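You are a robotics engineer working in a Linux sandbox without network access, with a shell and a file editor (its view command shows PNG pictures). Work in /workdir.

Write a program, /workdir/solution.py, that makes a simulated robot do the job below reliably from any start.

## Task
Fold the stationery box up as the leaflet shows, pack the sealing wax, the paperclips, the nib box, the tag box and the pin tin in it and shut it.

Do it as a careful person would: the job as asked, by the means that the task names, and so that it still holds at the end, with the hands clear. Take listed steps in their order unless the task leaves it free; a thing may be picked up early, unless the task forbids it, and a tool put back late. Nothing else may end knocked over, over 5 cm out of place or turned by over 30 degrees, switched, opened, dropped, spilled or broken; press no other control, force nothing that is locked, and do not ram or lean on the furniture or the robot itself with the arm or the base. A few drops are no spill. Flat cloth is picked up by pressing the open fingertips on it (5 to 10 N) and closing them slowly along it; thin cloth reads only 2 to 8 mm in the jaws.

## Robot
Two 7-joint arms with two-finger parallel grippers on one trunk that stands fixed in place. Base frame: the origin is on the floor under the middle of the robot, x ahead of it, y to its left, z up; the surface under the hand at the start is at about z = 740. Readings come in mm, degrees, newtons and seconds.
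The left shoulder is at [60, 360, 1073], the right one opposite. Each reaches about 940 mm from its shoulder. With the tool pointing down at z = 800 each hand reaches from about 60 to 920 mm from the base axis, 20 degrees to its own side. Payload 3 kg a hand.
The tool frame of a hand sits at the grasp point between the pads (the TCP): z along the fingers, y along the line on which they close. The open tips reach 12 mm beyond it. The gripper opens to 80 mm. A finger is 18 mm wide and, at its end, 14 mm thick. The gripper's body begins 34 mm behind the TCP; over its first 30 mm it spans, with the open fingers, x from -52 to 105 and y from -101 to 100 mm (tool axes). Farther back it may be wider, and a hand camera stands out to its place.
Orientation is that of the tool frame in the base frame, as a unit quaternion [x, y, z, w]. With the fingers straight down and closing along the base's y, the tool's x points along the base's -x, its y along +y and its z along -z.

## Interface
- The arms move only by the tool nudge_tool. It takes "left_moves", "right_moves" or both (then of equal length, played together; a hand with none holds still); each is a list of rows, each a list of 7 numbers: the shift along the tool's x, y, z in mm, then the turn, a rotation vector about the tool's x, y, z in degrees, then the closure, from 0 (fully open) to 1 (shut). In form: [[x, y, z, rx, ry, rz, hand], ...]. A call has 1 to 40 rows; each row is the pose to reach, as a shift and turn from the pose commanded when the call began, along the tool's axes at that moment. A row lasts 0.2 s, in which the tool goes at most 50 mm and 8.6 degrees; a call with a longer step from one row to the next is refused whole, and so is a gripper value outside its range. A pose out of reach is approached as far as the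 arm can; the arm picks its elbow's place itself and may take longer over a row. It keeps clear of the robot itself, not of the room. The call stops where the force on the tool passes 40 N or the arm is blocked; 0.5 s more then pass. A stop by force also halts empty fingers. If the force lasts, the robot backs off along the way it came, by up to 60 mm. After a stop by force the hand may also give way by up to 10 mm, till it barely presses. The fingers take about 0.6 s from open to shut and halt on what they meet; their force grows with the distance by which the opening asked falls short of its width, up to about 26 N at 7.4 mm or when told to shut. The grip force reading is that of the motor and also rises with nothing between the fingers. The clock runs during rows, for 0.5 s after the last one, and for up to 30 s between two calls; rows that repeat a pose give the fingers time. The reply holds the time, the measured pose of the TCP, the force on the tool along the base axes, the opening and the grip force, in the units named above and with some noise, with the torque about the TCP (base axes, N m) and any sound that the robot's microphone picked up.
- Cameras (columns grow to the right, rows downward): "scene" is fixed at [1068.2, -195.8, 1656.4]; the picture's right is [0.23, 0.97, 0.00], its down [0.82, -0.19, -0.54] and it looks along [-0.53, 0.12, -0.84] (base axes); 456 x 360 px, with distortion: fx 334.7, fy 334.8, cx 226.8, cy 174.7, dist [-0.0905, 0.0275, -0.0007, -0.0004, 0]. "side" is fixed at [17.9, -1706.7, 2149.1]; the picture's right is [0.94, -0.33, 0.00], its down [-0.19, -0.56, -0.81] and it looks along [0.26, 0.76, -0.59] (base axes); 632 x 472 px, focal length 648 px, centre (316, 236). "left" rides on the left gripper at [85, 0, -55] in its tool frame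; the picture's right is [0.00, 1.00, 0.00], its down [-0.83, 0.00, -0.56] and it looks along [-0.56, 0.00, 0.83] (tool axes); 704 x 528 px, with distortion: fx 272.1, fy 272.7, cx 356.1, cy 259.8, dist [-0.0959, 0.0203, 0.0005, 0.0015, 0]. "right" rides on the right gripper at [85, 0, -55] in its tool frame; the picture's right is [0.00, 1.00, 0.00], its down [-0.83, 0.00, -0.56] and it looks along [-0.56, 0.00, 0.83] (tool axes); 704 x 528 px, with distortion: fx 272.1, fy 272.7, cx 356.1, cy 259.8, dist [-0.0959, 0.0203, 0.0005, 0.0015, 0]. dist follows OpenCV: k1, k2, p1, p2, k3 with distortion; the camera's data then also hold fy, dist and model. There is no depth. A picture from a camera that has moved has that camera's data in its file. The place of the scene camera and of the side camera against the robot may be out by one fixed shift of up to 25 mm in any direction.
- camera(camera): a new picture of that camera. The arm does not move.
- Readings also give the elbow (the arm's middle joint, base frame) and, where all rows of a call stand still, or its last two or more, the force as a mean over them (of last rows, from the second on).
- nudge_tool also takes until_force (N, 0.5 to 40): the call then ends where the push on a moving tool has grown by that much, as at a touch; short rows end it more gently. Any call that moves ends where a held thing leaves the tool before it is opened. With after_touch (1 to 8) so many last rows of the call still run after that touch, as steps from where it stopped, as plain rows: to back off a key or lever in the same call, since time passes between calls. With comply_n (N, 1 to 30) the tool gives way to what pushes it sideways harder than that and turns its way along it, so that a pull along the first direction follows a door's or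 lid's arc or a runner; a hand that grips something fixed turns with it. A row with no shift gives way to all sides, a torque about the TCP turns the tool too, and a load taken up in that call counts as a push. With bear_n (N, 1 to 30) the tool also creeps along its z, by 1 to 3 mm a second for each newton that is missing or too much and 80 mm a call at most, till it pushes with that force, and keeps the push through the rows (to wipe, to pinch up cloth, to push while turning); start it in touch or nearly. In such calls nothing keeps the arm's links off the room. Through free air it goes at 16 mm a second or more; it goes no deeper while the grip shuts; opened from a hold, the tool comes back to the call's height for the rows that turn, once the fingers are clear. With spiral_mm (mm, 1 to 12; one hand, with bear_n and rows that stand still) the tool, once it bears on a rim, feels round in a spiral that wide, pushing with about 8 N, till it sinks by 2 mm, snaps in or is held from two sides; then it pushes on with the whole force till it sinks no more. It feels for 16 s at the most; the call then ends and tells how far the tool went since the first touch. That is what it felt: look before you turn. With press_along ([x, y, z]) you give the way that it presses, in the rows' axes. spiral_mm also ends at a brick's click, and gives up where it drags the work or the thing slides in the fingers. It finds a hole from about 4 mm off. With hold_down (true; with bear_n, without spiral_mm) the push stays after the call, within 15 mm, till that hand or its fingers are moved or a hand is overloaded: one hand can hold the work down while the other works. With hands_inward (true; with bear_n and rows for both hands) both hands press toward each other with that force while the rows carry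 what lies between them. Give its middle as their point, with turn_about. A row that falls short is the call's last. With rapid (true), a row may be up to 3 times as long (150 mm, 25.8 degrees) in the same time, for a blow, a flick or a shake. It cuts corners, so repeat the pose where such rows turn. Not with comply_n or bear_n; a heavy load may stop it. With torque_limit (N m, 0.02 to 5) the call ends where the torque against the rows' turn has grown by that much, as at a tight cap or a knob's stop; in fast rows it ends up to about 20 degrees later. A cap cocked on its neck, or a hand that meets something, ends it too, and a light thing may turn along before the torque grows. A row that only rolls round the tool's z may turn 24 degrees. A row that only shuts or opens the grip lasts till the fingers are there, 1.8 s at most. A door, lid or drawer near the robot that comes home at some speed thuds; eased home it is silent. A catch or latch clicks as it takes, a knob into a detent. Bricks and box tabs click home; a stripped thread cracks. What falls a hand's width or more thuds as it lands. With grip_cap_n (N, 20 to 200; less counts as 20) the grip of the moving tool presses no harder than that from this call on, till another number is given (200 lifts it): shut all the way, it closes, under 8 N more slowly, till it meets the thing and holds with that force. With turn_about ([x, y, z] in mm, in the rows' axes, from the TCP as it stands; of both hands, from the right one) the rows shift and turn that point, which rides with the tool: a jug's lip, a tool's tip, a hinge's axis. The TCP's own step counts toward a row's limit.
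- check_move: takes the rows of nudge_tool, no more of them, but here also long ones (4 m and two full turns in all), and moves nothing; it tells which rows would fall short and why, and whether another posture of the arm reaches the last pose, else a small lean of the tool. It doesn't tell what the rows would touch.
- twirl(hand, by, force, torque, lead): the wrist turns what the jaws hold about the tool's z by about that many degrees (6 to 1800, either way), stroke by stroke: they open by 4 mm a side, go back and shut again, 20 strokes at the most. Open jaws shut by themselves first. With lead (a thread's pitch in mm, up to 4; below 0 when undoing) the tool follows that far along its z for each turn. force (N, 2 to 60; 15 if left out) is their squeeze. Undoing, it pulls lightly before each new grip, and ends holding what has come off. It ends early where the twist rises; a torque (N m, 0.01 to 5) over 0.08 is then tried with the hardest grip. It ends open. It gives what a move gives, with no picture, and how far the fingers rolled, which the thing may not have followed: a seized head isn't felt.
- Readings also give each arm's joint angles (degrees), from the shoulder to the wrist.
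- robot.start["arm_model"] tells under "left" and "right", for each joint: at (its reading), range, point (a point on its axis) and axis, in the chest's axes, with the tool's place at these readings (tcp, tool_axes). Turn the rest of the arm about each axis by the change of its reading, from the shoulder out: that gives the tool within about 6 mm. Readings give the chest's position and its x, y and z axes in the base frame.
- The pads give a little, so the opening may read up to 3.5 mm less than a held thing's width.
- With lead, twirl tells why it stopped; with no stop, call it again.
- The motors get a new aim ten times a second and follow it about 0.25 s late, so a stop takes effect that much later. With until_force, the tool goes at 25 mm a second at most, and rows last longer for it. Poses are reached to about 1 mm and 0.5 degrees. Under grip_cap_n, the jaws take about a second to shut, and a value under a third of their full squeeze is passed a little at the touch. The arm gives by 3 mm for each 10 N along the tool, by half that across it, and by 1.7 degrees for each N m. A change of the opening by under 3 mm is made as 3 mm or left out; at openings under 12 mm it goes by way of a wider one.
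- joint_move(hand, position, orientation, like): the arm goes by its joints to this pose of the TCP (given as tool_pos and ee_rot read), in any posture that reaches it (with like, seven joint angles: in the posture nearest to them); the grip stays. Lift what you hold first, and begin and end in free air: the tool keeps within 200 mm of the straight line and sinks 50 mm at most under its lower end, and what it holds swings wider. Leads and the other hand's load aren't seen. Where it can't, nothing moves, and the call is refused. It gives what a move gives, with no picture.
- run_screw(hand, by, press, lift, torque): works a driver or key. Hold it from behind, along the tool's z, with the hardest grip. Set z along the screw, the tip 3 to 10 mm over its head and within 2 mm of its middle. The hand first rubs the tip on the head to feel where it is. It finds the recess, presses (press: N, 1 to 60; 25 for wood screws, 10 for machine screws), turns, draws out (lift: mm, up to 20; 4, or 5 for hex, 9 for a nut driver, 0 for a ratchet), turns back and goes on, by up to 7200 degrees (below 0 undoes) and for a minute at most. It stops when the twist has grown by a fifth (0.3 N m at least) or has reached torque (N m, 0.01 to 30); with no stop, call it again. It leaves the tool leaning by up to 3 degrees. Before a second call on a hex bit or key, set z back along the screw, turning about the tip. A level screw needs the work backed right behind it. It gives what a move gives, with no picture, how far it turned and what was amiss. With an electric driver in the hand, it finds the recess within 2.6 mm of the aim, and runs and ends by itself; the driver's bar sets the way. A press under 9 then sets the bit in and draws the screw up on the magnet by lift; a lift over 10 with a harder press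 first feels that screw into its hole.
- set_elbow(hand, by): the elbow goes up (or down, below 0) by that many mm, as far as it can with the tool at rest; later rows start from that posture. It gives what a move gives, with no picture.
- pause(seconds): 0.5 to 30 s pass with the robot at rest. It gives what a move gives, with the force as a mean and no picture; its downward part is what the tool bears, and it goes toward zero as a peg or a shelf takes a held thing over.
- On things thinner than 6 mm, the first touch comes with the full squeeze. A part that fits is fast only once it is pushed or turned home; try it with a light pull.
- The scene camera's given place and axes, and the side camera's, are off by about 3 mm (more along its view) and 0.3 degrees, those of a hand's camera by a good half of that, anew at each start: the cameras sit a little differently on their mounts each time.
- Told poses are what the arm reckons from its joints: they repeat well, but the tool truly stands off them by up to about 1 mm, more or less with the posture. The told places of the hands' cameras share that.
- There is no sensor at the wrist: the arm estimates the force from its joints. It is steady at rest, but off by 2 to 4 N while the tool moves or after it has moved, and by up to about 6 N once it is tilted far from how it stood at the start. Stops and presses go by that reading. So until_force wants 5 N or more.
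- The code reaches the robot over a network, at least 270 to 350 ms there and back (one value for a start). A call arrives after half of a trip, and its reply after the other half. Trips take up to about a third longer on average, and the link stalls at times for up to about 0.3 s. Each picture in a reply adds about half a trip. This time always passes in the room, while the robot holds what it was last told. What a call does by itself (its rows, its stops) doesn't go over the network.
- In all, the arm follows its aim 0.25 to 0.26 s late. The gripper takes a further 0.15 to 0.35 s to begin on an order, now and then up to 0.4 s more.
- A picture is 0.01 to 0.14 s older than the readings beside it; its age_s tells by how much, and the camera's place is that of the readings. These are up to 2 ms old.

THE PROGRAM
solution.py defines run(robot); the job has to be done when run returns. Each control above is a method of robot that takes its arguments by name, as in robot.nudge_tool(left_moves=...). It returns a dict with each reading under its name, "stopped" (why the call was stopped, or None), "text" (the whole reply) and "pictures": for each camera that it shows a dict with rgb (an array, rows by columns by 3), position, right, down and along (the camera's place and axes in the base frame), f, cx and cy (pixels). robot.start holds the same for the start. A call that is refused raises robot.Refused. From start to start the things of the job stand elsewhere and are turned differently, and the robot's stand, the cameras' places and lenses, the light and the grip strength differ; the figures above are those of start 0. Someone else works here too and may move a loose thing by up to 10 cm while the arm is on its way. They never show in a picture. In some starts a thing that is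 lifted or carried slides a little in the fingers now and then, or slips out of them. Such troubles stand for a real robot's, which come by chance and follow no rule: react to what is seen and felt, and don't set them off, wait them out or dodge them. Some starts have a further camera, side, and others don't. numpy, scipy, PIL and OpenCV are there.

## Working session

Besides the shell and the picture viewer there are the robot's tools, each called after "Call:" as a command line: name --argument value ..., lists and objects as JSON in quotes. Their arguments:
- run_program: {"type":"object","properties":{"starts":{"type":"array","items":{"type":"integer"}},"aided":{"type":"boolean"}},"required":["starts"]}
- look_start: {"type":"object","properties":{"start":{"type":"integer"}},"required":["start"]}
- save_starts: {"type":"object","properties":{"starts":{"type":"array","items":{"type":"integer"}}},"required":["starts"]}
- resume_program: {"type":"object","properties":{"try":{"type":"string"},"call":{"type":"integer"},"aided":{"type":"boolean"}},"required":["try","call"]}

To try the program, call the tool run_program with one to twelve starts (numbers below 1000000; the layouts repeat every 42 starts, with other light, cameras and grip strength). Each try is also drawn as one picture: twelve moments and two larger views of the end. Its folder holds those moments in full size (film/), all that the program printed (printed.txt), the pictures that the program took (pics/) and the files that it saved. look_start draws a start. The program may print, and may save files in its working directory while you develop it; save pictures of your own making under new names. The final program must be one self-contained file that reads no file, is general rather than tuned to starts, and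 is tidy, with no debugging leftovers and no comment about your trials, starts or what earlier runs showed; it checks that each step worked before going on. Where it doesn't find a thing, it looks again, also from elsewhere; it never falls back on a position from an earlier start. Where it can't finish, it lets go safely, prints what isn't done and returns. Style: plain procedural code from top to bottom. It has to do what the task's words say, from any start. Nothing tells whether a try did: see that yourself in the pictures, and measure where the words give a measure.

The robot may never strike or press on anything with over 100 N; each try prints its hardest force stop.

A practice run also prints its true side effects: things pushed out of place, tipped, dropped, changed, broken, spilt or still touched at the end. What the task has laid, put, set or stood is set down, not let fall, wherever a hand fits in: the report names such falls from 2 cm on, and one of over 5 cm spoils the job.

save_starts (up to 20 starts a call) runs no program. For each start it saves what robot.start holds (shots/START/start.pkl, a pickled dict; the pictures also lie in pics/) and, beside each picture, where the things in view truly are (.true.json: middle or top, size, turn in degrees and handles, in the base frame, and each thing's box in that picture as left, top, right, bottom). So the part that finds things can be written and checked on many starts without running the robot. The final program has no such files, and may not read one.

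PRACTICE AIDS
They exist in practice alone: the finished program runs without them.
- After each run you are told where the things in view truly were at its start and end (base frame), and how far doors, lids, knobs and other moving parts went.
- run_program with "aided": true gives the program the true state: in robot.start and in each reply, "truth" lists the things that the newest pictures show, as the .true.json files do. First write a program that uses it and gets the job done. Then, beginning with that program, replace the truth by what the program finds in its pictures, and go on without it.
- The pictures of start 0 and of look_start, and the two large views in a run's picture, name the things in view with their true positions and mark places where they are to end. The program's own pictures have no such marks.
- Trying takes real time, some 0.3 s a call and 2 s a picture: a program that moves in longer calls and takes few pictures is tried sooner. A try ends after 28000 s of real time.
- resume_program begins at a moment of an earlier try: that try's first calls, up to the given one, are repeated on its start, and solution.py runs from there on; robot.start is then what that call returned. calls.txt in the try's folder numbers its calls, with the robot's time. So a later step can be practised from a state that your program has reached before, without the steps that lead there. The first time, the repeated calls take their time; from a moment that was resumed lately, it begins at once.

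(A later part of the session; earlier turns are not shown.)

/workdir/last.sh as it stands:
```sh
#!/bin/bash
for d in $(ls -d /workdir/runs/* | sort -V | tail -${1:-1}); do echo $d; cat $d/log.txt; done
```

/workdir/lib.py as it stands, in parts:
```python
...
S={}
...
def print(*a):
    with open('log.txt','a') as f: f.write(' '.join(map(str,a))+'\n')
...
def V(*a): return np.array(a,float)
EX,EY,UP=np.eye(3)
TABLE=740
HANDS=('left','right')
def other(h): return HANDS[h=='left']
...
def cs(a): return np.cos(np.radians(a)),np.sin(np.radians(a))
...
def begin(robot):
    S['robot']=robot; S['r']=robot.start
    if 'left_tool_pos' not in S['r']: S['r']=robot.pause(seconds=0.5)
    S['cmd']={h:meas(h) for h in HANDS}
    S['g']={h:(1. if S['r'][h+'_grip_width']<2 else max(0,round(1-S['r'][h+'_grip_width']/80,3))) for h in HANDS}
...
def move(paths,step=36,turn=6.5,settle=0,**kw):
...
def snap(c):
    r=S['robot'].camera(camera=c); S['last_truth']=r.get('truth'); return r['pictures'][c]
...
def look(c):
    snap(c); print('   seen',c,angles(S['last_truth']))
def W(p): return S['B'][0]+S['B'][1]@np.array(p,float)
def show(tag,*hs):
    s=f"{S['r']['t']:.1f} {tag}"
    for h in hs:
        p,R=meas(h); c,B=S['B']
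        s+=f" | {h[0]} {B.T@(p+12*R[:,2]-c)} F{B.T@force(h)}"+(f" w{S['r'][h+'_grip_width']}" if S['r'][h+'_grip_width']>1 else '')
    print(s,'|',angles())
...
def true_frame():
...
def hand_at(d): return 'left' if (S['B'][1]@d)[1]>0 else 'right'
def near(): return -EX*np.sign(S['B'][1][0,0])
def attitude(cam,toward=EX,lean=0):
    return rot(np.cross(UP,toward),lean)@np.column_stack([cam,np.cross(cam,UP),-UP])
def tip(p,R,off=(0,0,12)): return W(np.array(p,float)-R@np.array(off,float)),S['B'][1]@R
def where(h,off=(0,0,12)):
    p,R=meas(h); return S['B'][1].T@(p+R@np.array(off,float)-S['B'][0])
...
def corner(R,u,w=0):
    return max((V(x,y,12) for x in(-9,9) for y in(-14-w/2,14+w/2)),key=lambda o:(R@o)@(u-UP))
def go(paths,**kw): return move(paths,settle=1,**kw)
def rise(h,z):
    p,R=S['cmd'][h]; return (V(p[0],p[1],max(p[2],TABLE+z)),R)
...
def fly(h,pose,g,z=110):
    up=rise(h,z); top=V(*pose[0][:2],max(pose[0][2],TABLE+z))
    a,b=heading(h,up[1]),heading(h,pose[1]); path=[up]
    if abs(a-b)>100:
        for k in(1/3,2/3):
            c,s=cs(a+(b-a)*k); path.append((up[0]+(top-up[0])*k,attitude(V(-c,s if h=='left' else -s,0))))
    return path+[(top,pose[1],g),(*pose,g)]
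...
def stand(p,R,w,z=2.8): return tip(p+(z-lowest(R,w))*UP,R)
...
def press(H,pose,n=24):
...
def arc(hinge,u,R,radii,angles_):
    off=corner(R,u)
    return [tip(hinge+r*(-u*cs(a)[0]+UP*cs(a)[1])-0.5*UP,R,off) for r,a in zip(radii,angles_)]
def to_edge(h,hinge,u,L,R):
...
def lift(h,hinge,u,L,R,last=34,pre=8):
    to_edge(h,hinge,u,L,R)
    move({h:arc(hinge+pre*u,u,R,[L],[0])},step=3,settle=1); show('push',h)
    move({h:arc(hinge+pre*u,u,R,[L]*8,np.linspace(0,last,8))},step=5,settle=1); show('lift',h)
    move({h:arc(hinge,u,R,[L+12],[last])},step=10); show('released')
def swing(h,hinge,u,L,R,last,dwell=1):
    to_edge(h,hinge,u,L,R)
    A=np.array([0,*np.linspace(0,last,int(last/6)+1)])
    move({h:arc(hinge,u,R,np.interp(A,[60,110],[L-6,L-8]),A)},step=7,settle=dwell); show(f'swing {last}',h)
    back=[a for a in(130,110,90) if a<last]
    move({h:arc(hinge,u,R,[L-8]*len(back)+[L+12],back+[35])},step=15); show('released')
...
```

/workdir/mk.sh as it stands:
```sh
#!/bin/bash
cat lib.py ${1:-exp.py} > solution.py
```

Call:
resume_program --try "056_start0" --call 123 --aided true

```text
start 0: the program ran to its end; ended at 325 s after 6 calls; force stops 0; side effects: vr box front is still touched; vr box inner is still touched; picture: runs/057_start0/film.png
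truly, at the start (base frame, mm): stationery box middle [556.0, -35.0, 741.0], turned -8.0 degrees; sealing wax middle [571.0, -381.0, 749.0], turned -118.0 degrees; stationery box inside top [556.0, -33.0, 743.0], turned -8.0 degrees; paperclips middle [728.0, -227.0, 750.0], turned -100.0 degrees; nib box middle [554.0, 385.0, 749.0], turned 87.0 degrees; tag box middle [782.0, 302.0, 749.0], turned -51.0 degrees; pin tin middle [695.0, -416.0, 750.0], turned -120.0 degrees; stationery box lid middle [586.0, 169.0, 741.0], turned to 0.0 degrees (shut 90.0, open 0.0); stationery box back wall middle [571.0, 70.0, 741.0], turned to -0.0 degrees (shut 90.0, open 0.0); stationery box left lid wing middle [477.0, 188.0, 741.0], turned to 0.0 degrees (shut 90.0, open 0.0); stationery box left back ear middle [452.0, 87.0, 741.0], turned to 0.0 degrees (shut 90.0, open 0.0); stationery box inner wall middle [532.0, -193.0, 741.0], turned to 0.0 degrees (shut 90.0, open 0.0); stationery box lid flap middle [599.0, 264.0, 741.0], turned to 0.0 degrees (shut 90.0, open 0.0); stationery box wall top middle [536.0, -166.0, 741.0], turned to -0.0 degrees (shut 90.0, open 0.0); stationery box right lid wing middle [695.0, 156.0, 741.0], turned to 0.0 degrees (shut 90.0, open 0.0); stationery box right back ear middle [690.0, 52.0, 741.0], turned to 0.0 degrees (shut 90.0, open 0.0)
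truly, at the end (base frame, mm): stationery box middle [562.0, -44.0, 741.0], turned -10.0 degrees; sealing wax middle [571.0, -381.0, 749.0], turned -118.0 degrees; stationery box inside top [562.0, -43.0, 743.0], turned -10.0 degrees; paperclips middle [708.0, -176.0, 750.0], turned -101.0 degrees; nib box middle [554.0, 385.0, 749.0], turned 87.0 degrees; tag box middle [782.0, 302.0, 749.0], turned -51.0 degrees; pin tin middle [695.0, -416.0, 750.0], turned -120.0 degrees; stationery box inner wall middle [551.0, -109.0, 770.0], turned to 74.7 degrees (shut 90.0, open 0.0); stationery box front wall middle [548.0, -126.0, 766.0], turned to 87.8 degrees (shut 90.0, open 0.0); stationery box wall top middle [549.0, -123.0, 790.0], turned to 80.1 degrees (shut 90.0, open 0.0); stationery box lid middle [596.0, 159.0, 741.0], turned to 0.0 degrees (shut 90.0, open 0.0); stationery box back wall middle [580.0, 60.0, 741.0], turned to -0.0 degrees (shut 90.0, open 0.0); stationery box left front ear middle [482.0, -110.0, 766.0], turned to 89.5 degrees (shut 90.0, open 0.0); stationery box right front ear middle [616.0, -133.0, 766.0], turned to 89.5 degrees (shut 90.0, open 0.0); stationery box left back ear middle [506.0, 56.0, 766.0], turned to 65.7 degrees (shut 90.0, open 0.0); stationery box right back ear middle [648.0, 31.0, 766.0], turned to 67.1 degrees (shut 90.0, open 0.0)
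truly, parts that move: stationery box lid turns from 90 (shut) to 0 (open) degrees: 0 at the start, 0 to 0.2 on the way, 0 at the end; stationery box back wall turns from 90 (shut) to 0 (open) degrees: -0 at the start, -0.3 to 0.4 on the way, -0 at the end; stationery box left lid wing turns from 90 (shut) to 0 (open) degrees: 0 at the start, 0 to 0 on the way, 0 at the end; stationery box left back ear turns from 90 (shut) to 0 (open) degrees: 0 at the start, 0 to 65.8 on the way, 65.7 at the end; stationery box inner wall turns from 90 (shut) to 0 (open) degrees: 0 at the start, 0 to 86.3 on the way, 74.7 at the end; stationery box lid flap turns from 90 (shut) to 0 (open) degrees: 0 at the start, 0 to 0 on the way, 0 at the end; stationery box wall top turns from 90 (shut) to 0 (open) degrees: -0 at the start, -0 to 97.7 on the way, 80.1 at the end; stationery box right lid wing turns from 90 (shut) to 0 (open) degrees: 0 at the start, 0 to 0 on the way, 0 at the end
```

```bash
cd /workdir && ./last.sh | sed 's/[lr]be=[0-9]* //g'
```

```text
/workdir/runs/057_start0
313.1 free | r [-0.2 -74.2 16.2] F[-0.2 2.0 4.7] w23.0 | @562,-38,-10 fw=89 iw=62 lfe=90 rfe=90 wt=97
316.4 closed | r [0.1 -79.7 16.3] F[1.9 0.9 5.2] w19.2 | @561,-43,-10 fw=90 iw=80 lfe=90 rfe=90 wt=84
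319.1 closed | r [0.1 -79.8 16.3] F[1.7 0.8 5.3] w18.9 | @561,-43,-10 fw=90 iw=82 lfe=90 rfe=90 wt=82
322.5 open | r [0.1 -79.8 17.6] F[2.3 -0.6 1.1] w17.3 | @562,-42,-10 fw=89 iw=86 lfe=90 rfe=90 wt=80
324.7 open | r [0.9 -77.7 14.7] F[1.3 -1.1 0.5] w28.2 | @562,-44,-10 fw=88 iw=75 lfe=90 rfe=90 wt=80
   seen right @562,-44,-10 fw=88 iw=75 lfe=90 rfe=90 wt=80
```

```bash
cd /workdir; cat > exp.py <<'E'
def mv(*a,**k):
    try: move(*a,**k)
    except Abort: pass
def main(robot):
    begin(robot); true_frame()
    h=hand_at(-EY); H=other(h); u=EY
    R=attitude(near())
    mv({h:[(*tip(V(0,-81.5+34-19,14),R),1-38/80)]},step=3,settle=3); show('a',h)
    mv({h:[tip(V(0,-81.5+34-19,4),R)]},step=3,settle=1); show('b',h)
    mv({H:[rise(H,30)]},step=8); show('free',h)
    mv({h:[(*tip(V(0,-78,5),R),1)]},step=3,settle=8); show('closed',h); print(S['r'][h+'_grip_force'])
    mv({h:[(*tip(V(0,-78,5),R),1)]},settle=8); show('closed',h)
    mv({h:[(*tip(V(0,-78,5),R),.8)]},settle=3); show('open',h)
    mv({h:[(*tip(V(0,-74,8),R),.65)]},settle=3); show('open',h)
    look(h)
E
./mk.sh
```

```text
(no output)
```

Call:
resume_program --try "056_start0" --call 122 --aided true

```text
start 0: the program ran to its end; ended at 326 s after 8 calls; force stops 0; side effects: vr box front is still touched; vr box inner is still touched; picture: runs/058_start0/film.png
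truly, at the start (base frame, mm): stationery box middle [556.0, -35.0, 741.0], turned -8.0 degrees; sealing wax middle [571.0, -381.0, 749.0], turned -118.0 degrees; stationery box inside top [556.0, -33.0, 743.0], turned -8.0 degrees; paperclips middle [728.0, -227.0, 750.0], turned -100.0 degrees; nib box middle [554.0, 385.0, 749.0], turned 87.0 degrees; tag box middle [782.0, 302.0, 749.0], turned -51.0 degrees; pin tin middle [695.0, -416.0, 750.0], turned -120.0 degrees; stationery box lid middle [586.0, 169.0, 741.0], turned to 0.0 degrees (shut 90.0, open 0.0); stationery box back wall middle [571.0, 70.0, 741.0], turned to -0.0 degrees (shut 90.0, open 0.0); stationery box left lid wing middle [477.0, 188.0, 741.0], turned to 0.0 degrees (shut 90.0, open 0.0); stationery box left back ear middle [452.0, 87.0, 741.0], turned to 0.0 degrees (shut 90.0, open 0.0); stationery box inner wall middle [532.0, -193.0, 741.0], turned to 0.0 degrees (shut 90.0, open 0.0); stationery box lid flap middle [599.0, 264.0, 741.0], turned to 0.0 degrees (shut 90.0, open 0.0); stationery box wall top middle [536.0, -166.0, 741.0], turned to -0.0 degrees (shut 90.0, open 0.0); stationery box right lid wing middle [695.0, 156.0, 741.0], turned to 0.0 degrees (shut 90.0, open 0.0); stationery box right back ear middle [690.0, 52.0, 741.0], turned to 0.0 degrees (shut 90.0, open 0.0)
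truly, at the end (base frame, mm): stationery box middle [562.0, -43.0, 742.0], turned -10.0 degrees; sealing wax middle [571.0, -381.0, 749.0], turned -118.0 degrees; stationery box inside top [562.0, -41.0, 743.0], turned -10.0 degrees; paperclips middle [708.0, -176.0, 750.0], turned -101.0 degrees; nib box middle [554.0, 385.0, 749.0], turned 87.0 degrees; tag box middle [782.0, 302.0, 749.0], turned -51.0 degrees; pin tin middle [695.0, -416.0, 750.0], turned -120.0 degrees; stationery box inner wall middle [551.0, -108.0, 769.0], turned to 67.1 degrees (shut 90.0, open 0.0); stationery box front wall middle [548.0, -124.0, 766.0], turned to 88.3 degrees (shut 90.0, open 0.0); stationery box wall top middle [548.0, -121.0, 790.0], turned to 88.4 degrees (shut 90.0, open 0.0); stationery box lid middle [596.0, 160.0, 742.0], turned to -0.1 degrees (shut 90.0, open 0.0); stationery box back wall middle [579.0, 61.0, 742.0], turned to -0.3 degrees (shut 90.0, open 0.0); stationery box left front ear middle [482.0, -109.0, 766.0], turned to 89.5 degrees (shut 90.0, open 0.0); stationery box right front ear middle [615.0, -132.0, 766.0], turned to 89.5 degrees (shut 90.0, open 0.0); stationery box left back ear middle [506.0, 57.0, 766.0], turned to 65.6 degrees (shut 90.0, open 0.0); stationery box right back ear middle [647.0, 32.0, 766.0], turned to 67.1 degrees (shut 90.0, open 0.0)
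truly, parts that move: stationery box lid turns from 90 (shut) to 0 (open) degrees: 0 at the start, -0.1 to 0.2 on the way, -0.1 at the end; stationery box back wall turns from 90 (shut) to 0 (open) degrees: -0 at the start, -1.1 to 0.4 on the way, -0.3 at the end; stationery box left lid wing turns from 90 (shut) to 0 (open) degrees: 0 at the start, 0 to 0 on the way, 0 at the end; stationery box left back ear turns from 90 (shut) to 0 (open) degrees: 0 at the start, 0 to 65.8 on the way, 65.6 at the end; stationery box inner wall turns from 90 (shut) to 0 (open) degrees: 0 at the start, 0 to 72 on the way, 67.1 at the end; stationery box lid flap turns from 90 (shut) to 0 (open) degrees: 0 at the start, 0 to 0 on the way, 0 at the end; stationery box wall top turns from 90 (shut) to 0 (open) degrees: -0 at the start, -0 to 97.7 on the way, 88.4 at the end; stationery box right lid wing turns from 90 (shut) to 0 (open) degrees: 0 at the start, 0 to 0 on the way, 0 at the end
```

```bash
cd /workdir && ./last.sh | sed 's/[lr]be=[0-9]* //g'
```

```text
/workdir/runs/058_start0
312.2 a | r [-0.8 -66.9 13.4] F[1.4 0.9 2.4] w37.8 | @562,-36,-10 fw=88 iw=48 lfe=90 rfe=90 wt=97
314.1 b | r [-0.9 -67.1 4.8] F[-2.0 1.5 7.5] w38.1 | @562,-36,-10 fw=88 iw=49 lfe=90 rfe=90 wt=97
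315.3 free | r [-0.8 -67.2 4.8] F[-3.6 0.7 8.6] w38.1 | @562,-36,-10 fw=88 iw=49 lfe=90 rfe=90 wt=96
318.7 closed | r [0.4 -79.7 5.0] F[0.6 1.0 6.7] w24.3 | @561,-45,-9,tilt1 bw=-1 fw=89 iw=70 lfe=90 rfe=90 wt=91
25.5
321.4 closed | r [0.4 -79.8 5.1] F[-0.1 1.1 5.7] w24.0 | @561,-45,-9 fw=89 iw=71 lfe=90 rfe=90 wt=90
323.2 open | r [0.4 -79.7 5.1] F[0.5 1.0 4.8] w23.7 | @561,-45,-10 fw=89 iw=72 lfe=90 rfe=90 wt=90
324.9 open | r [-0.1 -76.0 5.6] F[0.8 0.0 -1.1] w29.1 | @561,-43,-10 bw=-1 fw=88 iw=67 lfe=90 rfe=90 wt=88
   seen right @562,-43,-10 fw=88 iw=67 lfe=90 rfe=90 wt=88
```

```bash
cd /workdir; cat > exp.py <<'E'
def mv(*a,**k):
    try: move(*a,**k)
    except Abort: pass
def main(robot):
    begin(robot); true_frame()
    h=hand_at(-EY); H=other(h); u=EY; S['g'][h]=1
    ph=stand(EY*105,attitude(EY,EY,15),30)
    move({H:[rise(H,70),(ph[0]+60*UP,ph[1],1-30/80)]},settle=3); press(H,ph,16)
    p=where(h)
    for a in(3,6,9,12,6,0,-4):
        R=attitude(near(),-EY,a)
        mv({h:[(*tip(p,R),1)]},turn=1,settle=2); show(f'lean {a}',h); print('     M',S['B'][1].T@S['r'][h+'_moment']*10)
    R=attitude(near())
    mv({h:[(*tip(p,R),.8)]},settle=3); show('open',h)
    mv({h:[(*tip(p,R),.65)]},settle=3); show('open',h)
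    look(h)
E
./mk.sh
```

```text
(no output)
```

Call:
resume_program --try "057_start0" --call 125 --aided true

```text
start 0: the program ran to its end; ended at 347 s after 14 calls; force stops 0; side effects: vr box back is still touched; picture: runs/059_start0/film.png
truly, at the start (base frame, mm): stationery box middle [556.0, -35.0, 741.0], turned -8.0 degrees; sealing wax middle [571.0, -381.0, 749.0], turned -118.0 degrees; stationery box inside top [556.0, -33.0, 743.0], turned -8.0 degrees; paperclips middle [728.0, -227.0, 750.0], turned -100.0 degrees; nib box middle [554.0, 385.0, 749.0], turned 87.0 degrees; tag box middle [782.0, 302.0, 749.0], turned -51.0 degrees; pin tin middle [695.0, -416.0, 750.0], turned -120.0 degrees; stationery box lid middle [586.0, 169.0, 741.0], turned to 0.0 degrees (shut 90.0, open 0.0); stationery box back wall middle [571.0, 70.0, 741.0], turned to -0.0 degrees (shut 90.0, open 0.0); stationery box left lid wing middle [477.0, 188.0, 741.0], turned to 0.0 degrees (shut 90.0, open 0.0); stationery box left back ear middle [452.0, 87.0, 741.0], turned to 0.0 degrees (shut 90.0, open 0.0); stationery box inner wall middle [532.0, -193.0, 741.0], turned to 0.0 degrees (shut 90.0, open 0.0); stationery box lid flap middle [599.0, 264.0, 741.0], turned to 0.0 degrees (shut 90.0, open 0.0); stationery box wall top middle [536.0, -166.0, 741.0], turned to -0.0 degrees (shut 90.0, open 0.0); stationery box right lid wing middle [695.0, 156.0, 741.0], turned to 0.0 degrees (shut 90.0, open 0.0); stationery box right back ear middle [690.0, 52.0, 741.0], turned to 0.0 degrees (shut 90.0, open 0.0)
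truly, at the end (base frame, mm): stationery box middle [562.0, -43.0, 741.0], turned -10.0 degrees; sealing wax middle [571.0, -381.0, 749.0], turned -118.0 degrees; stationery box inside top [562.0, -41.0, 743.0], turned -10.0 degrees; paperclips middle [708.0, -176.0, 750.0], turned -101.0 degrees; nib box middle [554.0, 385.0, 749.0], turned 87.0 degrees; tag box middle [782.0, 302.0, 749.0], turned -51.0 degrees; pin tin middle [695.0, -416.0, 750.0], turned -120.0 degrees; stationery box inner wall middle [549.0, -116.0, 767.0], turned to 99.0 degrees (shut 90.0, open 0.0); stationery box front wall middle [548.0, -123.0, 766.0], turned to 89.5 degrees (shut 90.0, open 0.0); stationery box back wall middle [580.0, 62.0, 741.0], turned to -0.0 degrees (shut 90.0, open 0.0); stationery box wall top middle [549.0, -120.0, 790.0], turned to 80.1 degrees (shut 90.0, open 0.0); stationery box left front ear middle [482.0, -109.0, 766.0], turned to 89.6 degrees (shut 90.0, open 0.0); stationery box right front ear middle [616.0, -131.0, 766.0], turned to 89.6 degrees (shut 90.0, open 0.0); stationery box right back ear middle [648.0, 33.0, 766.0], turned to 67.3 degrees (shut 90.0, open 0.0); stationery box left back ear middle [506.0, 58.0, 766.0], turned to 65.8 degrees (shut 90.0, open 0.0); stationery box lid middle [596.0, 161.0, 741.0], turned to 0.0 degrees (shut 90.0, open 0.0)
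truly, parts that move: stationery box lid turns from 90 (shut) to 0 (open) degrees: 0 at the start, 0 to 0 on the way, 0 at the end; stationery box back wall turns from 90 (shut) to 0 (open) degrees: -0 at the start, -0 to -0 on the way, -0 at the end; stationery box left lid wing turns from 90 (shut) to 0 (open) degrees: 0 at the start, 0 to 0 on the way, 0 at the end; stationery box left back ear turns from 90 (shut) to 0 (open) degrees: 0 at the start, 0 to 65.8 on the way, 65.8 at the end; stationery box inner wall turns from 90 (shut) to 0 (open) degrees: 0 at the start, 0 to 109.1 on the way, 99 at the end; stationery box lid flap turns from 90 (shut) to 0 (open) degrees: 0 at the start, 0 to 0 on the way, 0 at the end; stationery box wall top turns from 90 (shut) to 0 (open) degrees: -0 at the start, -0 to 97.3 on the way, 80.1 at the end; stationery box right lid wing turns from 90 (shut) to 0 (open) degrees: 0 at the start, 0 to 0 on the way, 0 at the end
```

```bash
cd /workdir && ./last.sh | sed 's/[lr]be=[0-9]* //g'
```

```text
/workdir/runs/059_start0
325.7 hold 7 | l [0.7 105.2 4.9] F[-5.7 2.2 18.1] w30.1 | @561,-43,-10 fw=90 iw=86 lfe=90 rfe=90 wt=79
327.6 lean 3 | r [-0.5 -76.2 16.7] F[2.2 -2.4 5.1] w13.4 | @561,-43,-10 fw=89 iw=98 lfe=90 rfe=90 wt=73
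     M [2.4 3.2 -2.3]
329.7 lean 6 | r [-0.4 -77.2 16.9] F[1.6 -1.8 5.3] w11.2 | @561,-43,-10 fw=90 iw=106 lfe=90 rfe=90 wt=70
     M [-3.1 4.4 -3.1]
331.6 lean 9 | r [-0.5 -77.0 16.8] F[2.0 -0.8 4.0] w11.8 | @561,-43,-10 fw=90 iw=107 lfe=90 rfe=90 wt=70
     M [-3.2 2.8 -1.8]
333.7 lean 12 | r [-0.5 -76.9 16.5] F[1.5 -0.8 4.3] w11.8 | @561,-43,-10 fw=90 iw=109 lfe=90 rfe=90 wt=71
     M [-4.4 4.0 -1.9]
336.3 lean 6 | r [-0.4 -77.7 15.8] F[2.5 -3.8 2.2] w10.2 | @561,-43,-10 fw=90 iw=100 lfe=90 rfe=90 wt=80
     M [-2.6 3.4 -1.1]
   ! 338.9 ['heard: click, click']
338.9 lean 0 | r [-0.4 -78.3 15.2] F[1.2 -4.8 3.9] w9.3 | @561,-43,-10 fw=90 iw=100 lfe=90 rfe=90 wt=80
     M [1.8 4.0 -2.7]
341.1 lean -4 | r [-0.0 -78.9 14.9] F[-1.7 -8.4 5.7] w9.9 | @562,-43,-10 fw=90 iw=100 lfe=90 rfe=90 wt=80
     M [6.6 0.1 -0.9]
343.7 open | r [-0.6 -76.2 14.9] F[1.4 0.0 1.2] w15.4 | @562,-43,-10 fw=90 iw=99 lfe=90 rfe=90 wt=80
345.8 open | r [-0.9 -75.3 14.9] F[1.9 0.4 1.5] w27.5 | @562,-43,-10 fw=90 iw=99 lfe=90 rfe=90 wt=80
   seen right @562,-43,-10 fw=90 iw=99 lfe=90 rfe=90 wt=80
```

```bash
cd /workdir; cp exp.py exp_059.py; tail -2 runs/059_start0/calls.txt; cat > exp.py <<'E'
def main(robot):
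    begin(robot); true_frame()
    h=hand_at(EY); H=other(h); o=EY
    go({x:[rise(x,130)] for x in HANDS})
    for out in(near(),-near()):
        u=-out; R=attitude(near(),o,15); hinge=92*out+250*o
        ph,g=(stand(45*u+145*o,attitude(-o,-o,20),80),0) if out@near()>0 else (stand(20*u+115*o,attitude(u),80),0)
        up=lambda p:(V(*p[0][:2],TABLE+110),p[1])
        pw=tip(hinge-48*u+12*UP,R,corner(R,u))
        go({h:fly(h,(W(V(0,330,130)),R),1,130),H:fly(H,(W(V(0,0,130)),ph[1]),g,130)})
        go({h:[up(pw)],H:[up(ph)]})
        press(H,ph); snap(H); true_frame()
        lift(h,hinge,u,40,R); true_frame()
        swing(h,hinge,u,40,R,158,dwell=25)
    u=-EY; R=attitude(EY,near(),12); hinge=282.7*EY; ph=stand(150*EY,attitude(-EY,-EY,12),80)
    go({h:fly(h,(W(V(0,330,130)),R),1,130),H:fly(H,(W(V(0,60,130)),ph[1]),0,130)})
    go({H:[up(ph)]}); press(H,ph,20); snap(H); true_frame()
    lift(h,hinge,u,40.3,R); swing(h,hinge,u,40.3,R,170,dwell=25)
    go({x:[rise(x,130)] for x in HANDS}); look(h); look('scene')
E
./mk.sh
```

```text
138 345.8 s nudge_tool
139 346.2 s camera
```

Call:
resume_program --try "059_start0" --call 138 --aided true

```text
start 0: the program ran to its end; ended at 370 s after 11 calls; force stops 1, the hardest at 114 N; side effects: vr box lid is still touched; vr box right dust is still touched; picture: runs/060_start0/film.png
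truly, at the start (base frame, mm): stationery box middle [556.0, -35.0, 741.0], turned -8.0 degrees; sealing wax middle [571.0, -381.0, 749.0], turned -118.0 degrees; stationery box inside top [556.0, -33.0, 743.0], turned -8.0 degrees; paperclips middle [728.0, -227.0, 750.0], turned -100.0 degrees; nib box middle [554.0, 385.0, 749.0], turned 87.0 degrees; tag box middle [782.0, 302.0, 749.0], turned -51.0 degrees; pin tin middle [695.0, -416.0, 750.0], turned -120.0 degrees; stationery box lid middle [586.0, 169.0, 741.0], turned to 0.0 degrees (shut 90.0, open 0.0); stationery box back wall middle [571.0, 70.0, 741.0], turned to -0.0 degrees (shut 90.0, open 0.0); stationery box left lid wing middle [477.0, 188.0, 741.0], turned to 0.0 degrees (shut 90.0, open 0.0); stationery box left back ear middle [452.0, 87.0, 741.0], turned to 0.0 degrees (shut 90.0, open 0.0); stationery box inner wall middle [532.0, -193.0, 741.0], turned to 0.0 degrees (shut 90.0, open 0.0); stationery box lid flap middle [599.0, 264.0, 741.0], turned to 0.0 degrees (shut 90.0, open 0.0); stationery box wall top middle [536.0, -166.0, 741.0], turned to -0.0 degrees (shut 90.0, open 0.0); stationery box right lid wing middle [695.0, 156.0, 741.0], turned to 0.0 degrees (shut 90.0, open 0.0); stationery box right back ear middle [690.0, 52.0, 741.0], turned to 0.0 degrees (shut 90.0, open 0.0)
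truly, at the end (base frame, mm): stationery box middle [563.0, -42.0, 742.0], turned -10.0 degrees; sealing wax middle [571.0, -381.0, 749.0], turned -118.0 degrees; stationery box inside top [563.0, -40.0, 743.0], turned -10.0 degrees; paperclips middle [708.0, -176.0, 750.0], turned -101.0 degrees; nib box middle [554.0, 385.0, 749.0], turned 87.0 degrees; tag box middle [782.0, 302.0, 749.0], turned -51.0 degrees; pin tin middle [695.0, -416.0, 750.0], turned -120.0 degrees; stationery box left lid wing middle [492.0, 184.0, 742.0], turned to 0.1 degrees (shut 90.0, open 0.0); stationery box back wall middle [582.0, 62.0, 741.0], turned to -0.0 degrees (shut 90.0, open 0.0); stationery box right back ear middle [650.0, 32.0, 766.0], turned to 67.3 degrees (shut 90.0, open 0.0); stationery box lid middle [600.0, 161.0, 741.0], turned to 0.0 degrees (shut 90.0, open 0.0); stationery box right lid wing middle [710.0, 144.0, 742.0], turned to 0.1 degrees (shut 90.0, open 0.0); stationery box left back ear middle [508.0, 59.0, 766.0], turned to 65.8 degrees (shut 90.0, open 0.0); stationery box right side middle [658.0, -59.0, 766.0], turned to 88.9 degrees (shut 90.0, open 0.0); stationery box lid flap middle [618.0, 256.0, 742.0], turned to 0.1 degrees (shut 90.0, open 0.0); stationery box left side middle [468.0, -24.0, 766.0], turned to 89.2 degrees (shut 90.0, open 0.0)
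truly, parts that move: stationery box lid turns from 90 (shut) to 0 (open) degrees: 0 at the start, 0 to 0 on the way, 0 at the end; stationery box back wall turns from 90 (shut) to 0 (open) degrees: -0 at the start, -0 to -0 on the way, -0 at the end; stationery box left lid wing turns from 90 (shut) to 0 (open) degrees: 0 at the start, 0 to 0.1 on the way, 0.1 at the end; stationery box left back ear turns from 90 (shut) to 0 (open) degrees: 0 at the start, 0 to 65.8 on the way, 65.8 at the end; stationery box inner wall turns from 90 (shut) to 0 (open) degrees: 0 at the start, 0 to 109.1 on the way, 99 at the end; stationery box lid flap turns from 90 (shut) to 0 (open) degrees: 0 at the start, 0 to 0.1 on the way, 0.1 at the end; stationery box wall top turns from 90 (shut) to 0 (open) degrees: -0 at the start, -0 to 97.3 on the way, 80.1 at the end; stationery box right lid wing turns from 90 (shut) to 0 (open) degrees: 0 at the start, 0 to 0.1 on the way, 0.1 at the end
```

```bash
cd /workdir && ./last.sh | sed -E 's/([lr][bf]e|fw|iw|wt)=[0-9]+ ?//g'
```

```text
/workdir/runs/060_start0
363.9 hold 13 | r [45.1 145.1 6.1] F[-3.6 -5.0 21.4] w80.0 | @562,-42,-10 ls=89 rs=89
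   ! 370.2 ['stopped in row 5 (left hand): the force on the tool passed its limit at 114 N (the readings are from after the stop)']
     left elbow [260.9, 329.9, 1329.0] q [1.4, 24.3, 18.0, 146.6, 39.2, 11.7, -30.1]
     right elbow [330.9, -224.0, 1194.1] q [22.0, 54.2, 16.9, 92.1, 4.3, 21.7, -53.7]
370.2 ABORT | l [-146.6 236.8 3.6] F[-2.0 0.2 3.4] | r [46.7 144.4 6.5] F[-1.3 -1.8 4.2] w80.0 | @563,-42,-10 ls=89 rs=89
```

```bash
cd /workdir && tail -12 runs/060_start0/calls.txt; cat runs/060_start0/printed.txt | head; grep -h "passed its limit" runs/*/log.txt | sed -E 's/.*row ([0-9]+) \((\w+).*limit at ([0-9]+) N.*/\3/' | tr '\n' ' '
```

```text
138 345.8 s nudge_tool
139 348.1 s nudge_tool
140 353.2 s nudge_tool
141 355.8 s nudge_tool
142 358.1 s nudge_tool
143 360.9 s nudge_tool
144 362.7 s nudge_tool
145 363.9 s nudge_tool
146 364.3 s camera
147 366.9 s nudge_tool
148 368.4 s nudge_tool
149 370.2 s nudge_tool
40 48 40 40 40 56 45 40 40 40 46 50 40 43 40 44 83 40 40 60 43 42 114 
```

```bash
cd /workdir; sed -i '0,/go({x:\[rise(x,130)\] for x in HANDS})/s//move({x:[rise(x,130)] for x in HANDS},settle=4); sync(h); sync(H)/' exp.py; sed -i 's/+UP\*cs(a)\[1\])-0.5\*UP,R,off)/+UP*cs(a)[1]),R,off)/' lib.py; ./mk.sh
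```

```text
(no output)
```

Call:
resume_program --try "059_start0" --call 138 --aided true

```text
start 0: the program ran to its end; ended at 487 s after 53 calls; force stops 0; side effects: none; picture: runs/061_start0/film.png
truly, at the start (base frame, mm): stationery box middle [556.0, -35.0, 741.0], turned -8.0 degrees; sealing wax middle [571.0, -381.0, 749.0], turned -118.0 degrees; stationery box inside top [556.0, -33.0, 743.0], turned -8.0 degrees; paperclips middle [728.0, -227.0, 750.0], turned -100.0 degrees; nib box middle [554.0, 385.0, 749.0], turned 87.0 degrees; tag box middle [782.0, 302.0, 749.0], turned -51.0 degrees; pin tin middle [695.0, -416.0, 750.0], turned -120.0 degrees; stationery box lid middle [586.0, 169.0, 741.0], turned to 0.0 degrees (shut 90.0, open 0.0); stationery box back wall middle [571.0, 70.0, 741.0], turned to -0.0 degrees (shut 90.0, open 0.0); stationery box left lid wing middle [477.0, 188.0, 741.0], turned to 0.0 degrees (shut 90.0, open 0.0); stationery box left back ear middle [452.0, 87.0, 741.0], turned to 0.0 degrees (shut 90.0, open 0.0); stationery box inner wall middle [532.0, -193.0, 741.0], turned to 0.0 degrees (shut 90.0, open 0.0); stationery box lid flap middle [599.0, 264.0, 741.0], turned to 0.0 degrees (shut 90.0, open 0.0); stationery box wall top middle [536.0, -166.0, 741.0], turned to -0.0 degrees (shut 90.0, open 0.0); stationery box right lid wing middle [695.0, 156.0, 741.0], turned to 0.0 degrees (shut 90.0, open 0.0); stationery box right back ear middle [690.0, 52.0, 741.0], turned to 0.0 degrees (shut 90.0, open 0.0)
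truly, at the end (base frame, mm): stationery box middle [565.0, -39.0, 742.0], turned -11.0 degrees; sealing wax middle [571.0, -381.0, 749.0], turned -118.0 degrees; stationery box inside top [565.0, -38.0, 743.0], turned -11.0 degrees; paperclips middle [708.0, -176.0, 750.0], turned -101.0 degrees; nib box middle [554.0, 385.0, 749.0], turned 87.0 degrees; tag box middle [782.0, 302.0, 749.0], turned -51.0 degrees; pin tin middle [695.0, -416.0, 750.0], turned -120.0 degrees; stationery box lid flap middle [617.0, 235.0, 761.0], turned to 98.9 degrees (shut 90.0, open 0.0); stationery box back wall middle [585.0, 65.0, 742.0], turned to -0.0 degrees (shut 90.0, open 0.0); stationery box left back ear middle [511.0, 62.0, 766.0], turned to 65.8 degrees (shut 90.0, open 0.0); stationery box right back ear middle [652.0, 34.0, 766.0], turned to 67.2 degrees (shut 90.0, open 0.0); stationery box lid middle [603.0, 163.0, 741.0], turned to 0.0 degrees (shut 90.0, open 0.0); stationery box left lid wing middle [514.0, 183.0, 760.0], turned to 90.8 degrees (shut 90.0, open 0.0); stationery box right lid wing middle [694.0, 149.0, 760.0], turned to 91.4 degrees (shut 90.0, open 0.0); stationery box left side middle [470.0, -21.0, 766.0], turned to 89.1 degrees (shut 90.0, open 0.0); stationery box right side middle [660.0, -57.0, 766.0], turned to 88.8 degrees (shut 90.0, open 0.0)
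truly, parts that move: stationery box lid turns from 90 (shut) to 0 (open) degrees: 0 at the start, 0 to 4.6 on the way, 0 at the end; stationery box back wall turns from 90 (shut) to 0 (open) degrees: -0 at the start, -0.1 to -0 on the way, -0 at the end; stationery box left lid wing turns from 90 (shut) to 0 (open) degrees: 0 at the start, 0 to 155.4 on the way, 90.8 at the end; stationery box left back ear turns from 90 (shut) to 0 (open) degrees: 0 at the start, 0 to 65.8 on the way, 65.8 at the end; stationery box inner wall turns from 90 (shut) to 0 (open) degrees: 0 at the start, 0 to 99 on the way, 98.9 at the end; stationery box lid flap turns from 90 (shut) to 0 (open) degrees: 0 at the start, 0 to 167.8 on the way, 98.9 at the end; stationery box wall top turns from 90 (shut) to 0 (open) degrees: -0 at the start, -0 to 80.1 on the way, 80.1 at the end; stationery box right lid wing turns from 90 (shut) to 0 (open) degrees: 0 at the start, 0 to 155.7 on the way, 91.4 at the end
```

```bash
cd /workdir && ./last.sh | sed -E 's/([lr][bf]e|fw|iw|wt)=[0-9]+ ?//g'
```

```text
/workdir/runs/061_start0
364.6 hold 13 | r [45.0 146.0 6.1] F[-2.9 -5.3 21.7] w80.0 | @562,-42,-10 ls=89 rs=89
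371.1 push | l [-136.2 238.4 4.2] F[-11.0 4.1 3.8] | @564,-42,-10 ls=89 rs=89
373.8 lift | l [-131.5 238.0 24.7] F[-11.8 4.7 -2.7] | @565,-42,-10 l=5 llw=16 ls=89 rs=89
375.1 released | @565,-42,-10 llw=2 ls=89 rs=89
391.1 swing 158 | l [-70.4 237.4 17.9] F[-1.3 -0.2 4.5] | @564,-41,-12 llw=155 ls=89 rs=89
393.7 released | @564,-41,-12 llw=91 ls=89 rs=89
408.6 hold 11 | r [-20.4 115.8 3.3] F[-4.4 -5.7 22.8] w80.0 | @563,-41,-12 llw=91 ls=89 rs=89
415.1 push | l [137.1 238.8 6.7] F[11.7 4.2 0.5] | @564,-40,-11 llw=91 ls=89 rlw=4 rs=89
417.8 lift | l [129.2 238.2 27.3] F[7.9 4.3 -0.3] | @564,-40,-11 llw=91 ls=89 rlw=35 rs=89
419.1 released | @564,-40,-11 llw=91 ls=89 rlw=13 rs=89
   ! 431.5 ['the left forearm leant on something, up to 11 N']
435.2 swing 158 | l [71.9 236.7 18.4] F[0.2 1.2 5.2] | @565,-39,-11 llw=91 ls=89 rlw=156 rs=89
437.9 released | @565,-39,-11 llw=91 ls=89 rlw=91 rs=89
452.5 hold 10 | r [-0.4 151.1 4.9] F[-2.1 -4.7 18.5] w80.0 | @565,-39,-11 llw=91 ls=89 rlw=91 rs=89
459.3 push | l [14.4 331.0 4.0] F[-0.2 13.9 1.2] | @565,-39,-11 llw=91 ls=89 rlw=91 rs=89
462.0 lift | l [14.9 322.1 26.9] F[0.4 10.4 1.0] | @565,-39,-11 lfp=37 llw=91 ls=89 rlw=91 rs=89
463.4 released | @565,-39,-11 lfp=14 llw=91 ls=89 rlw=91 rs=89
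479.7 swing 170 | l [14.2 260.0 11.7] F[0.2 2.7 7.0] | @565,-39,-11 lfp=168 llw=91 ls=89 rlw=91 rs=89
482.8 released | @565,-39,-11 lfp=99 llw=91 ls=89 rlw=91 rs=89
   seen left @565,-39,-11 lfp=99 llw=91 ls=89 rlw=91 rs=89
   seen scene @565,-39,-11 lfp=99 llw=91 ls=89 rlw=91 rs=89
```

```bash
cd /workdir; cp exp.py exp_061.py; tail -3 runs/061_start0/calls.txt; ls runs/061_start0/film; python3 - <<'E'
from PIL import Image
import glob
fs=sorted(glob.glob('/workdir/runs/061_start0/film/*'))
ims=[Image.open(f) for f in fs[5:8]]; print([i.size for i in ims])
w,h=ims[0].size
o=Image.new('RGB',(w*3,h))
for k,i in enumerate(ims): o.paste(i,(k*w,0))
o.save('/workdir/pics/a.png')
E
```

```text
189 485.2 s nudge_tool
190 485.6 s camera
191 486.2 s camera
00_344s.png
01_363s.png
02_363s.png
03_387s.png
04_409s.png
05_431s.png
06_431s.png
07_456s.png
08_480s.png
09_486s.png
10_486s.png
11_487s.png
[(640, 400), (640, 400), (640, 400)]
```

View /workdir/pics/a.png

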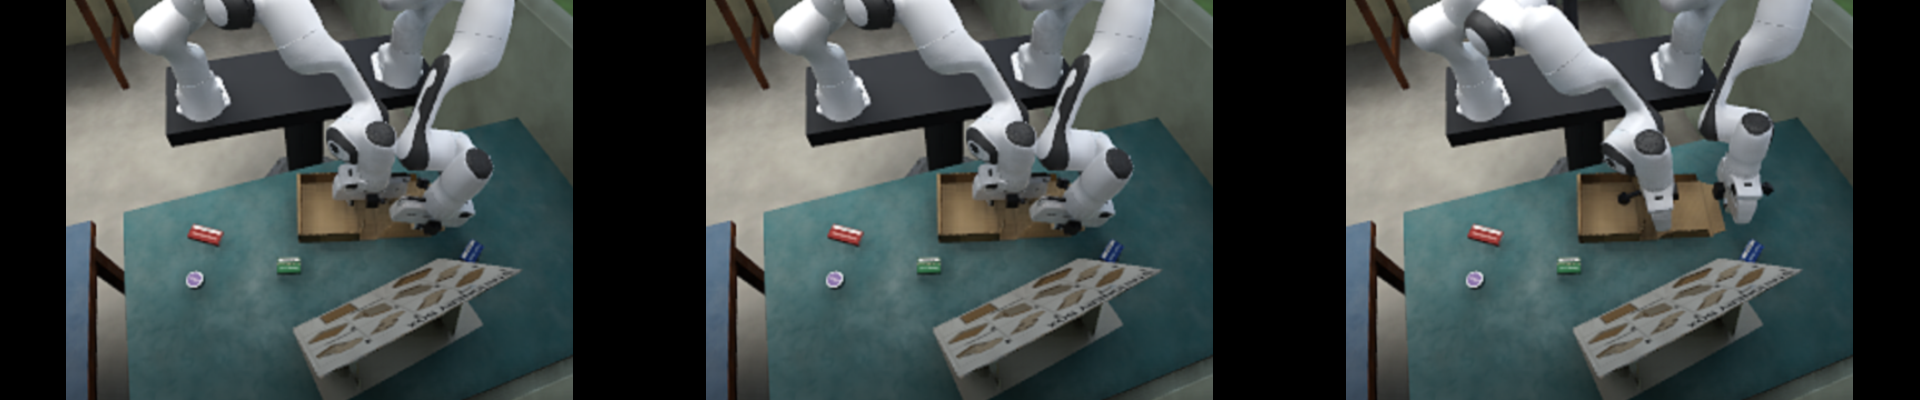

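```bash
cd /workdir && cat > exp.py <<'E'
def e2(a): return V(0,cs(a)[0],cs(a)[1])
def on_lid(bw,lid,r): return V(0,81.5,1.4)+48*e2(bw)+r*e2(bw+lid)+1.4*e2(bw+lid-90)
def main(robot):
    begin(robot); snap('scene'); S['r']=robot.pause(seconds=.5); true_frame()
    h=hand_at(EY); H=other(h); u=-EY
    R=attitude(EY,near(),12); ph=stand(-35*EY,attitude(-EY,-EY,5),80)
    go({H:fly(H,(ph[0]+80*UP,ph[1]),0),h:fly(h,tip(V(0,300,30),R),1)}); press(H,ph,20)
    snap(h); true_frame()
    lift(h,129.5*EY+2*UP,u,154.6,R,32,6)
    R=attitude(EY,EY,22); off=V(-9,0,12)
    move({h:[tip(V(0,300,50),R,off),tip(V(0,295,14),R,off)]})
    for bw,l,r in((0,14,140),(5,25,137),(20,28,135),(40,28,135),(60,28,135),(75,28,135),(88,28,135)):
        move({h:[tip(on_lid(bw,l,r),R,off)]},step=8); show(f'{bw} {l}',h)
    S['r']=robot.pause(seconds=4)
    move({h:[tip(on_lid(bw,l,135),R,off) for bw,l in((75,22),(60,16),(45,10))]},step=14); show('released',h)
    ph=stand(-78*EY,attitude(-EY,-EY,15),80,53)
    go({H:fly(H,(ph[0]+30*UP,ph[1]),0,80)}); press(H,ph,12)
    for bw,l,r in((60,16,135),(75,22,135),(88,28,135),(90,45,135),(90,55,135),(90,65,135),(90,72,135),(90,78,135),(90,84,135),(90,90,135),(90,92,135)):
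        if l==65: go({H:[rise(H,80),(W(V(0,-220,120)),ph[1])]})
        R=attitude(EY,EY,np.interp(l,[45,85],[22,0]))
        move({h:[tip(on_lid(bw,l,r),R,off)]},step=8 if l<50 else 4); show(f'{bw} {l}',h)
    S['r']=robot.pause(seconds=8); show('dwell',h)
    move({h:[tip(on_lid(90,80,135),R,off)]},step=5); show('up',h)
    move({h:[tip(on_lid(88,50,145),R,off)]},step=10); show('up',h)
    S['r']=robot.pause(seconds=8); look('scene')
E
./mk.sh
```

```text
(no output)
```

Call:
resume_program --try "061_start0" --call 189 --aided true

```text
start 0: the program ran to its end; ended at 595 s after 44 calls; force stops 0; side effects: none; picture: runs/062_start0/film.png
truly, at the start (base frame, mm): stationery box middle [556.0, -35.0, 741.0], turned -8.0 degrees; sealing wax middle [571.0, -381.0, 749.0], turned -118.0 degrees; stationery box inside top [556.0, -33.0, 743.0], turned -8.0 degrees; paperclips middle [728.0, -227.0, 750.0], turned -100.0 degrees; nib box middle [554.0, 385.0, 749.0], turned 87.0 degrees; tag box middle [782.0, 302.0, 749.0], turned -51.0 degrees; pin tin middle [695.0, -416.0, 750.0], turned -120.0 degrees; stationery box lid middle [586.0, 169.0, 741.0], turned to 0.0 degrees (shut 90.0, open 0.0); stationery box back wall middle [571.0, 70.0, 741.0], turned to -0.0 degrees (shut 90.0, open 0.0); stationery box left lid wing middle [477.0, 188.0, 741.0], turned to 0.0 degrees (shut 90.0, open 0.0); stationery box left back ear middle [452.0, 87.0, 741.0], turned to 0.0 degrees (shut 90.0, open 0.0); stationery box inner wall middle [532.0, -193.0, 741.0], turned to 0.0 degrees (shut 90.0, open 0.0); stationery box lid flap middle [599.0, 264.0, 741.0], turned to 0.0 degrees (shut 90.0, open 0.0); stationery box wall top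 middle [536.0, -166.0, 741.0], turned to -0.0 degrees (shut 90.0, open 0.0); stationery box right lid wing middle [695.0, 156.0, 741.0], turned to 0.0 degrees (shut 90.0, open 0.0); stationery box right back ear middle [690.0, 52.0, 741.0], turned to 0.0 degrees (shut 90.0, open 0.0)
truly, at the end (base frame, mm): stationery box middle [566.0, -39.0, 742.0], turned -11.0 degrees; sealing wax middle [571.0, -381.0, 749.0], turned -118.0 degrees; stationery box inside top [566.0, -37.0, 743.0], turned -11.0 degrees; paperclips middle [708.0, -176.0, 750.0], turned -101.0 degrees; nib box middle [554.0, 385.0, 749.0], turned 87.0 degrees; tag box middle [782.0, 302.0, 749.0], turned -51.0 degrees; pin tin middle [695.0, -416.0, 750.0], turned -120.0 degrees; stationery box wall top middle [551.0, -116.0, 790.0], turned to 80.1 degrees (shut 90.0, open 0.0); stationery box inner wall middle [552.0, -112.0, 767.0], turned to 98.9 degrees (shut 90.0, open 0.0); stationery box front wall middle [551.0, -119.0, 766.0], turned to 89.5 degrees (shut 90.0, open 0.0); stationery box left side middle [471.0, -21.0, 766.0], turned to 88.7 degrees (shut 90.0, open 0.0); stationery box right side middle [661.0, -57.0, 766.0], turned to 88.8 degrees (shut 90.0, open 0.0); stationery box left back ear middle [511.0, 62.0, 766.0], turned to 65.8 degrees (shut 90.0, open 0.0); stationery box right back ear middle [653.0, 35.0, 766.0], turned to 67.2 degrees (shut 90.0, open 0.0); stationery box back wall middle [586.0, 65.0, 742.0], turned to -0.0 degrees (shut 90.0, open 0.0); stationery box lid middle [604.0, 164.0, 741.0], turned to 0.0 degrees (shut 90.0, open 0.0)
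truly, parts that move: stationery box lid turns from 90 (shut) to 0 (open) degrees: 0 at the start, -0.2 to 4.6 on the way, 0 at the end; stationery box back wall turns from 90 (shut) to 0 (open) degrees: -0 at the start, -0.1 to 0.1 on the way, -0 at the end; stationery box left lid wing turns from 90 (shut) to 0 (open) degrees: 0 at the start, 0 to 155.4 on the way, 90.8 at the end; stationery box left back ear turns from 90 (shut) to 0 (open) degrees: 0 at the start, 0 to 65.9 on the way, 65.8 at the end; stationery box inner wall turns from 90 (shut) to 0 (open) degrees: 0 at the start, 0 to 99 on the way, 98.9 at the end; stationery box lid flap turns from 90 (shut) to 0 (open) degrees: 0 at the start, 0 to 167.8 on the way, 98.9 at the end; stationery box wall top turns from 90 (shut) to 0 (open) degrees: -0 at the start, -0 to 80.1 on the way, 80.1 at the end; stationery box right lid wing turns from 90 (shut) to 0 (open) degrees: 0 at the start, 0 to 155.7 on the way, 91.4 at the end
```

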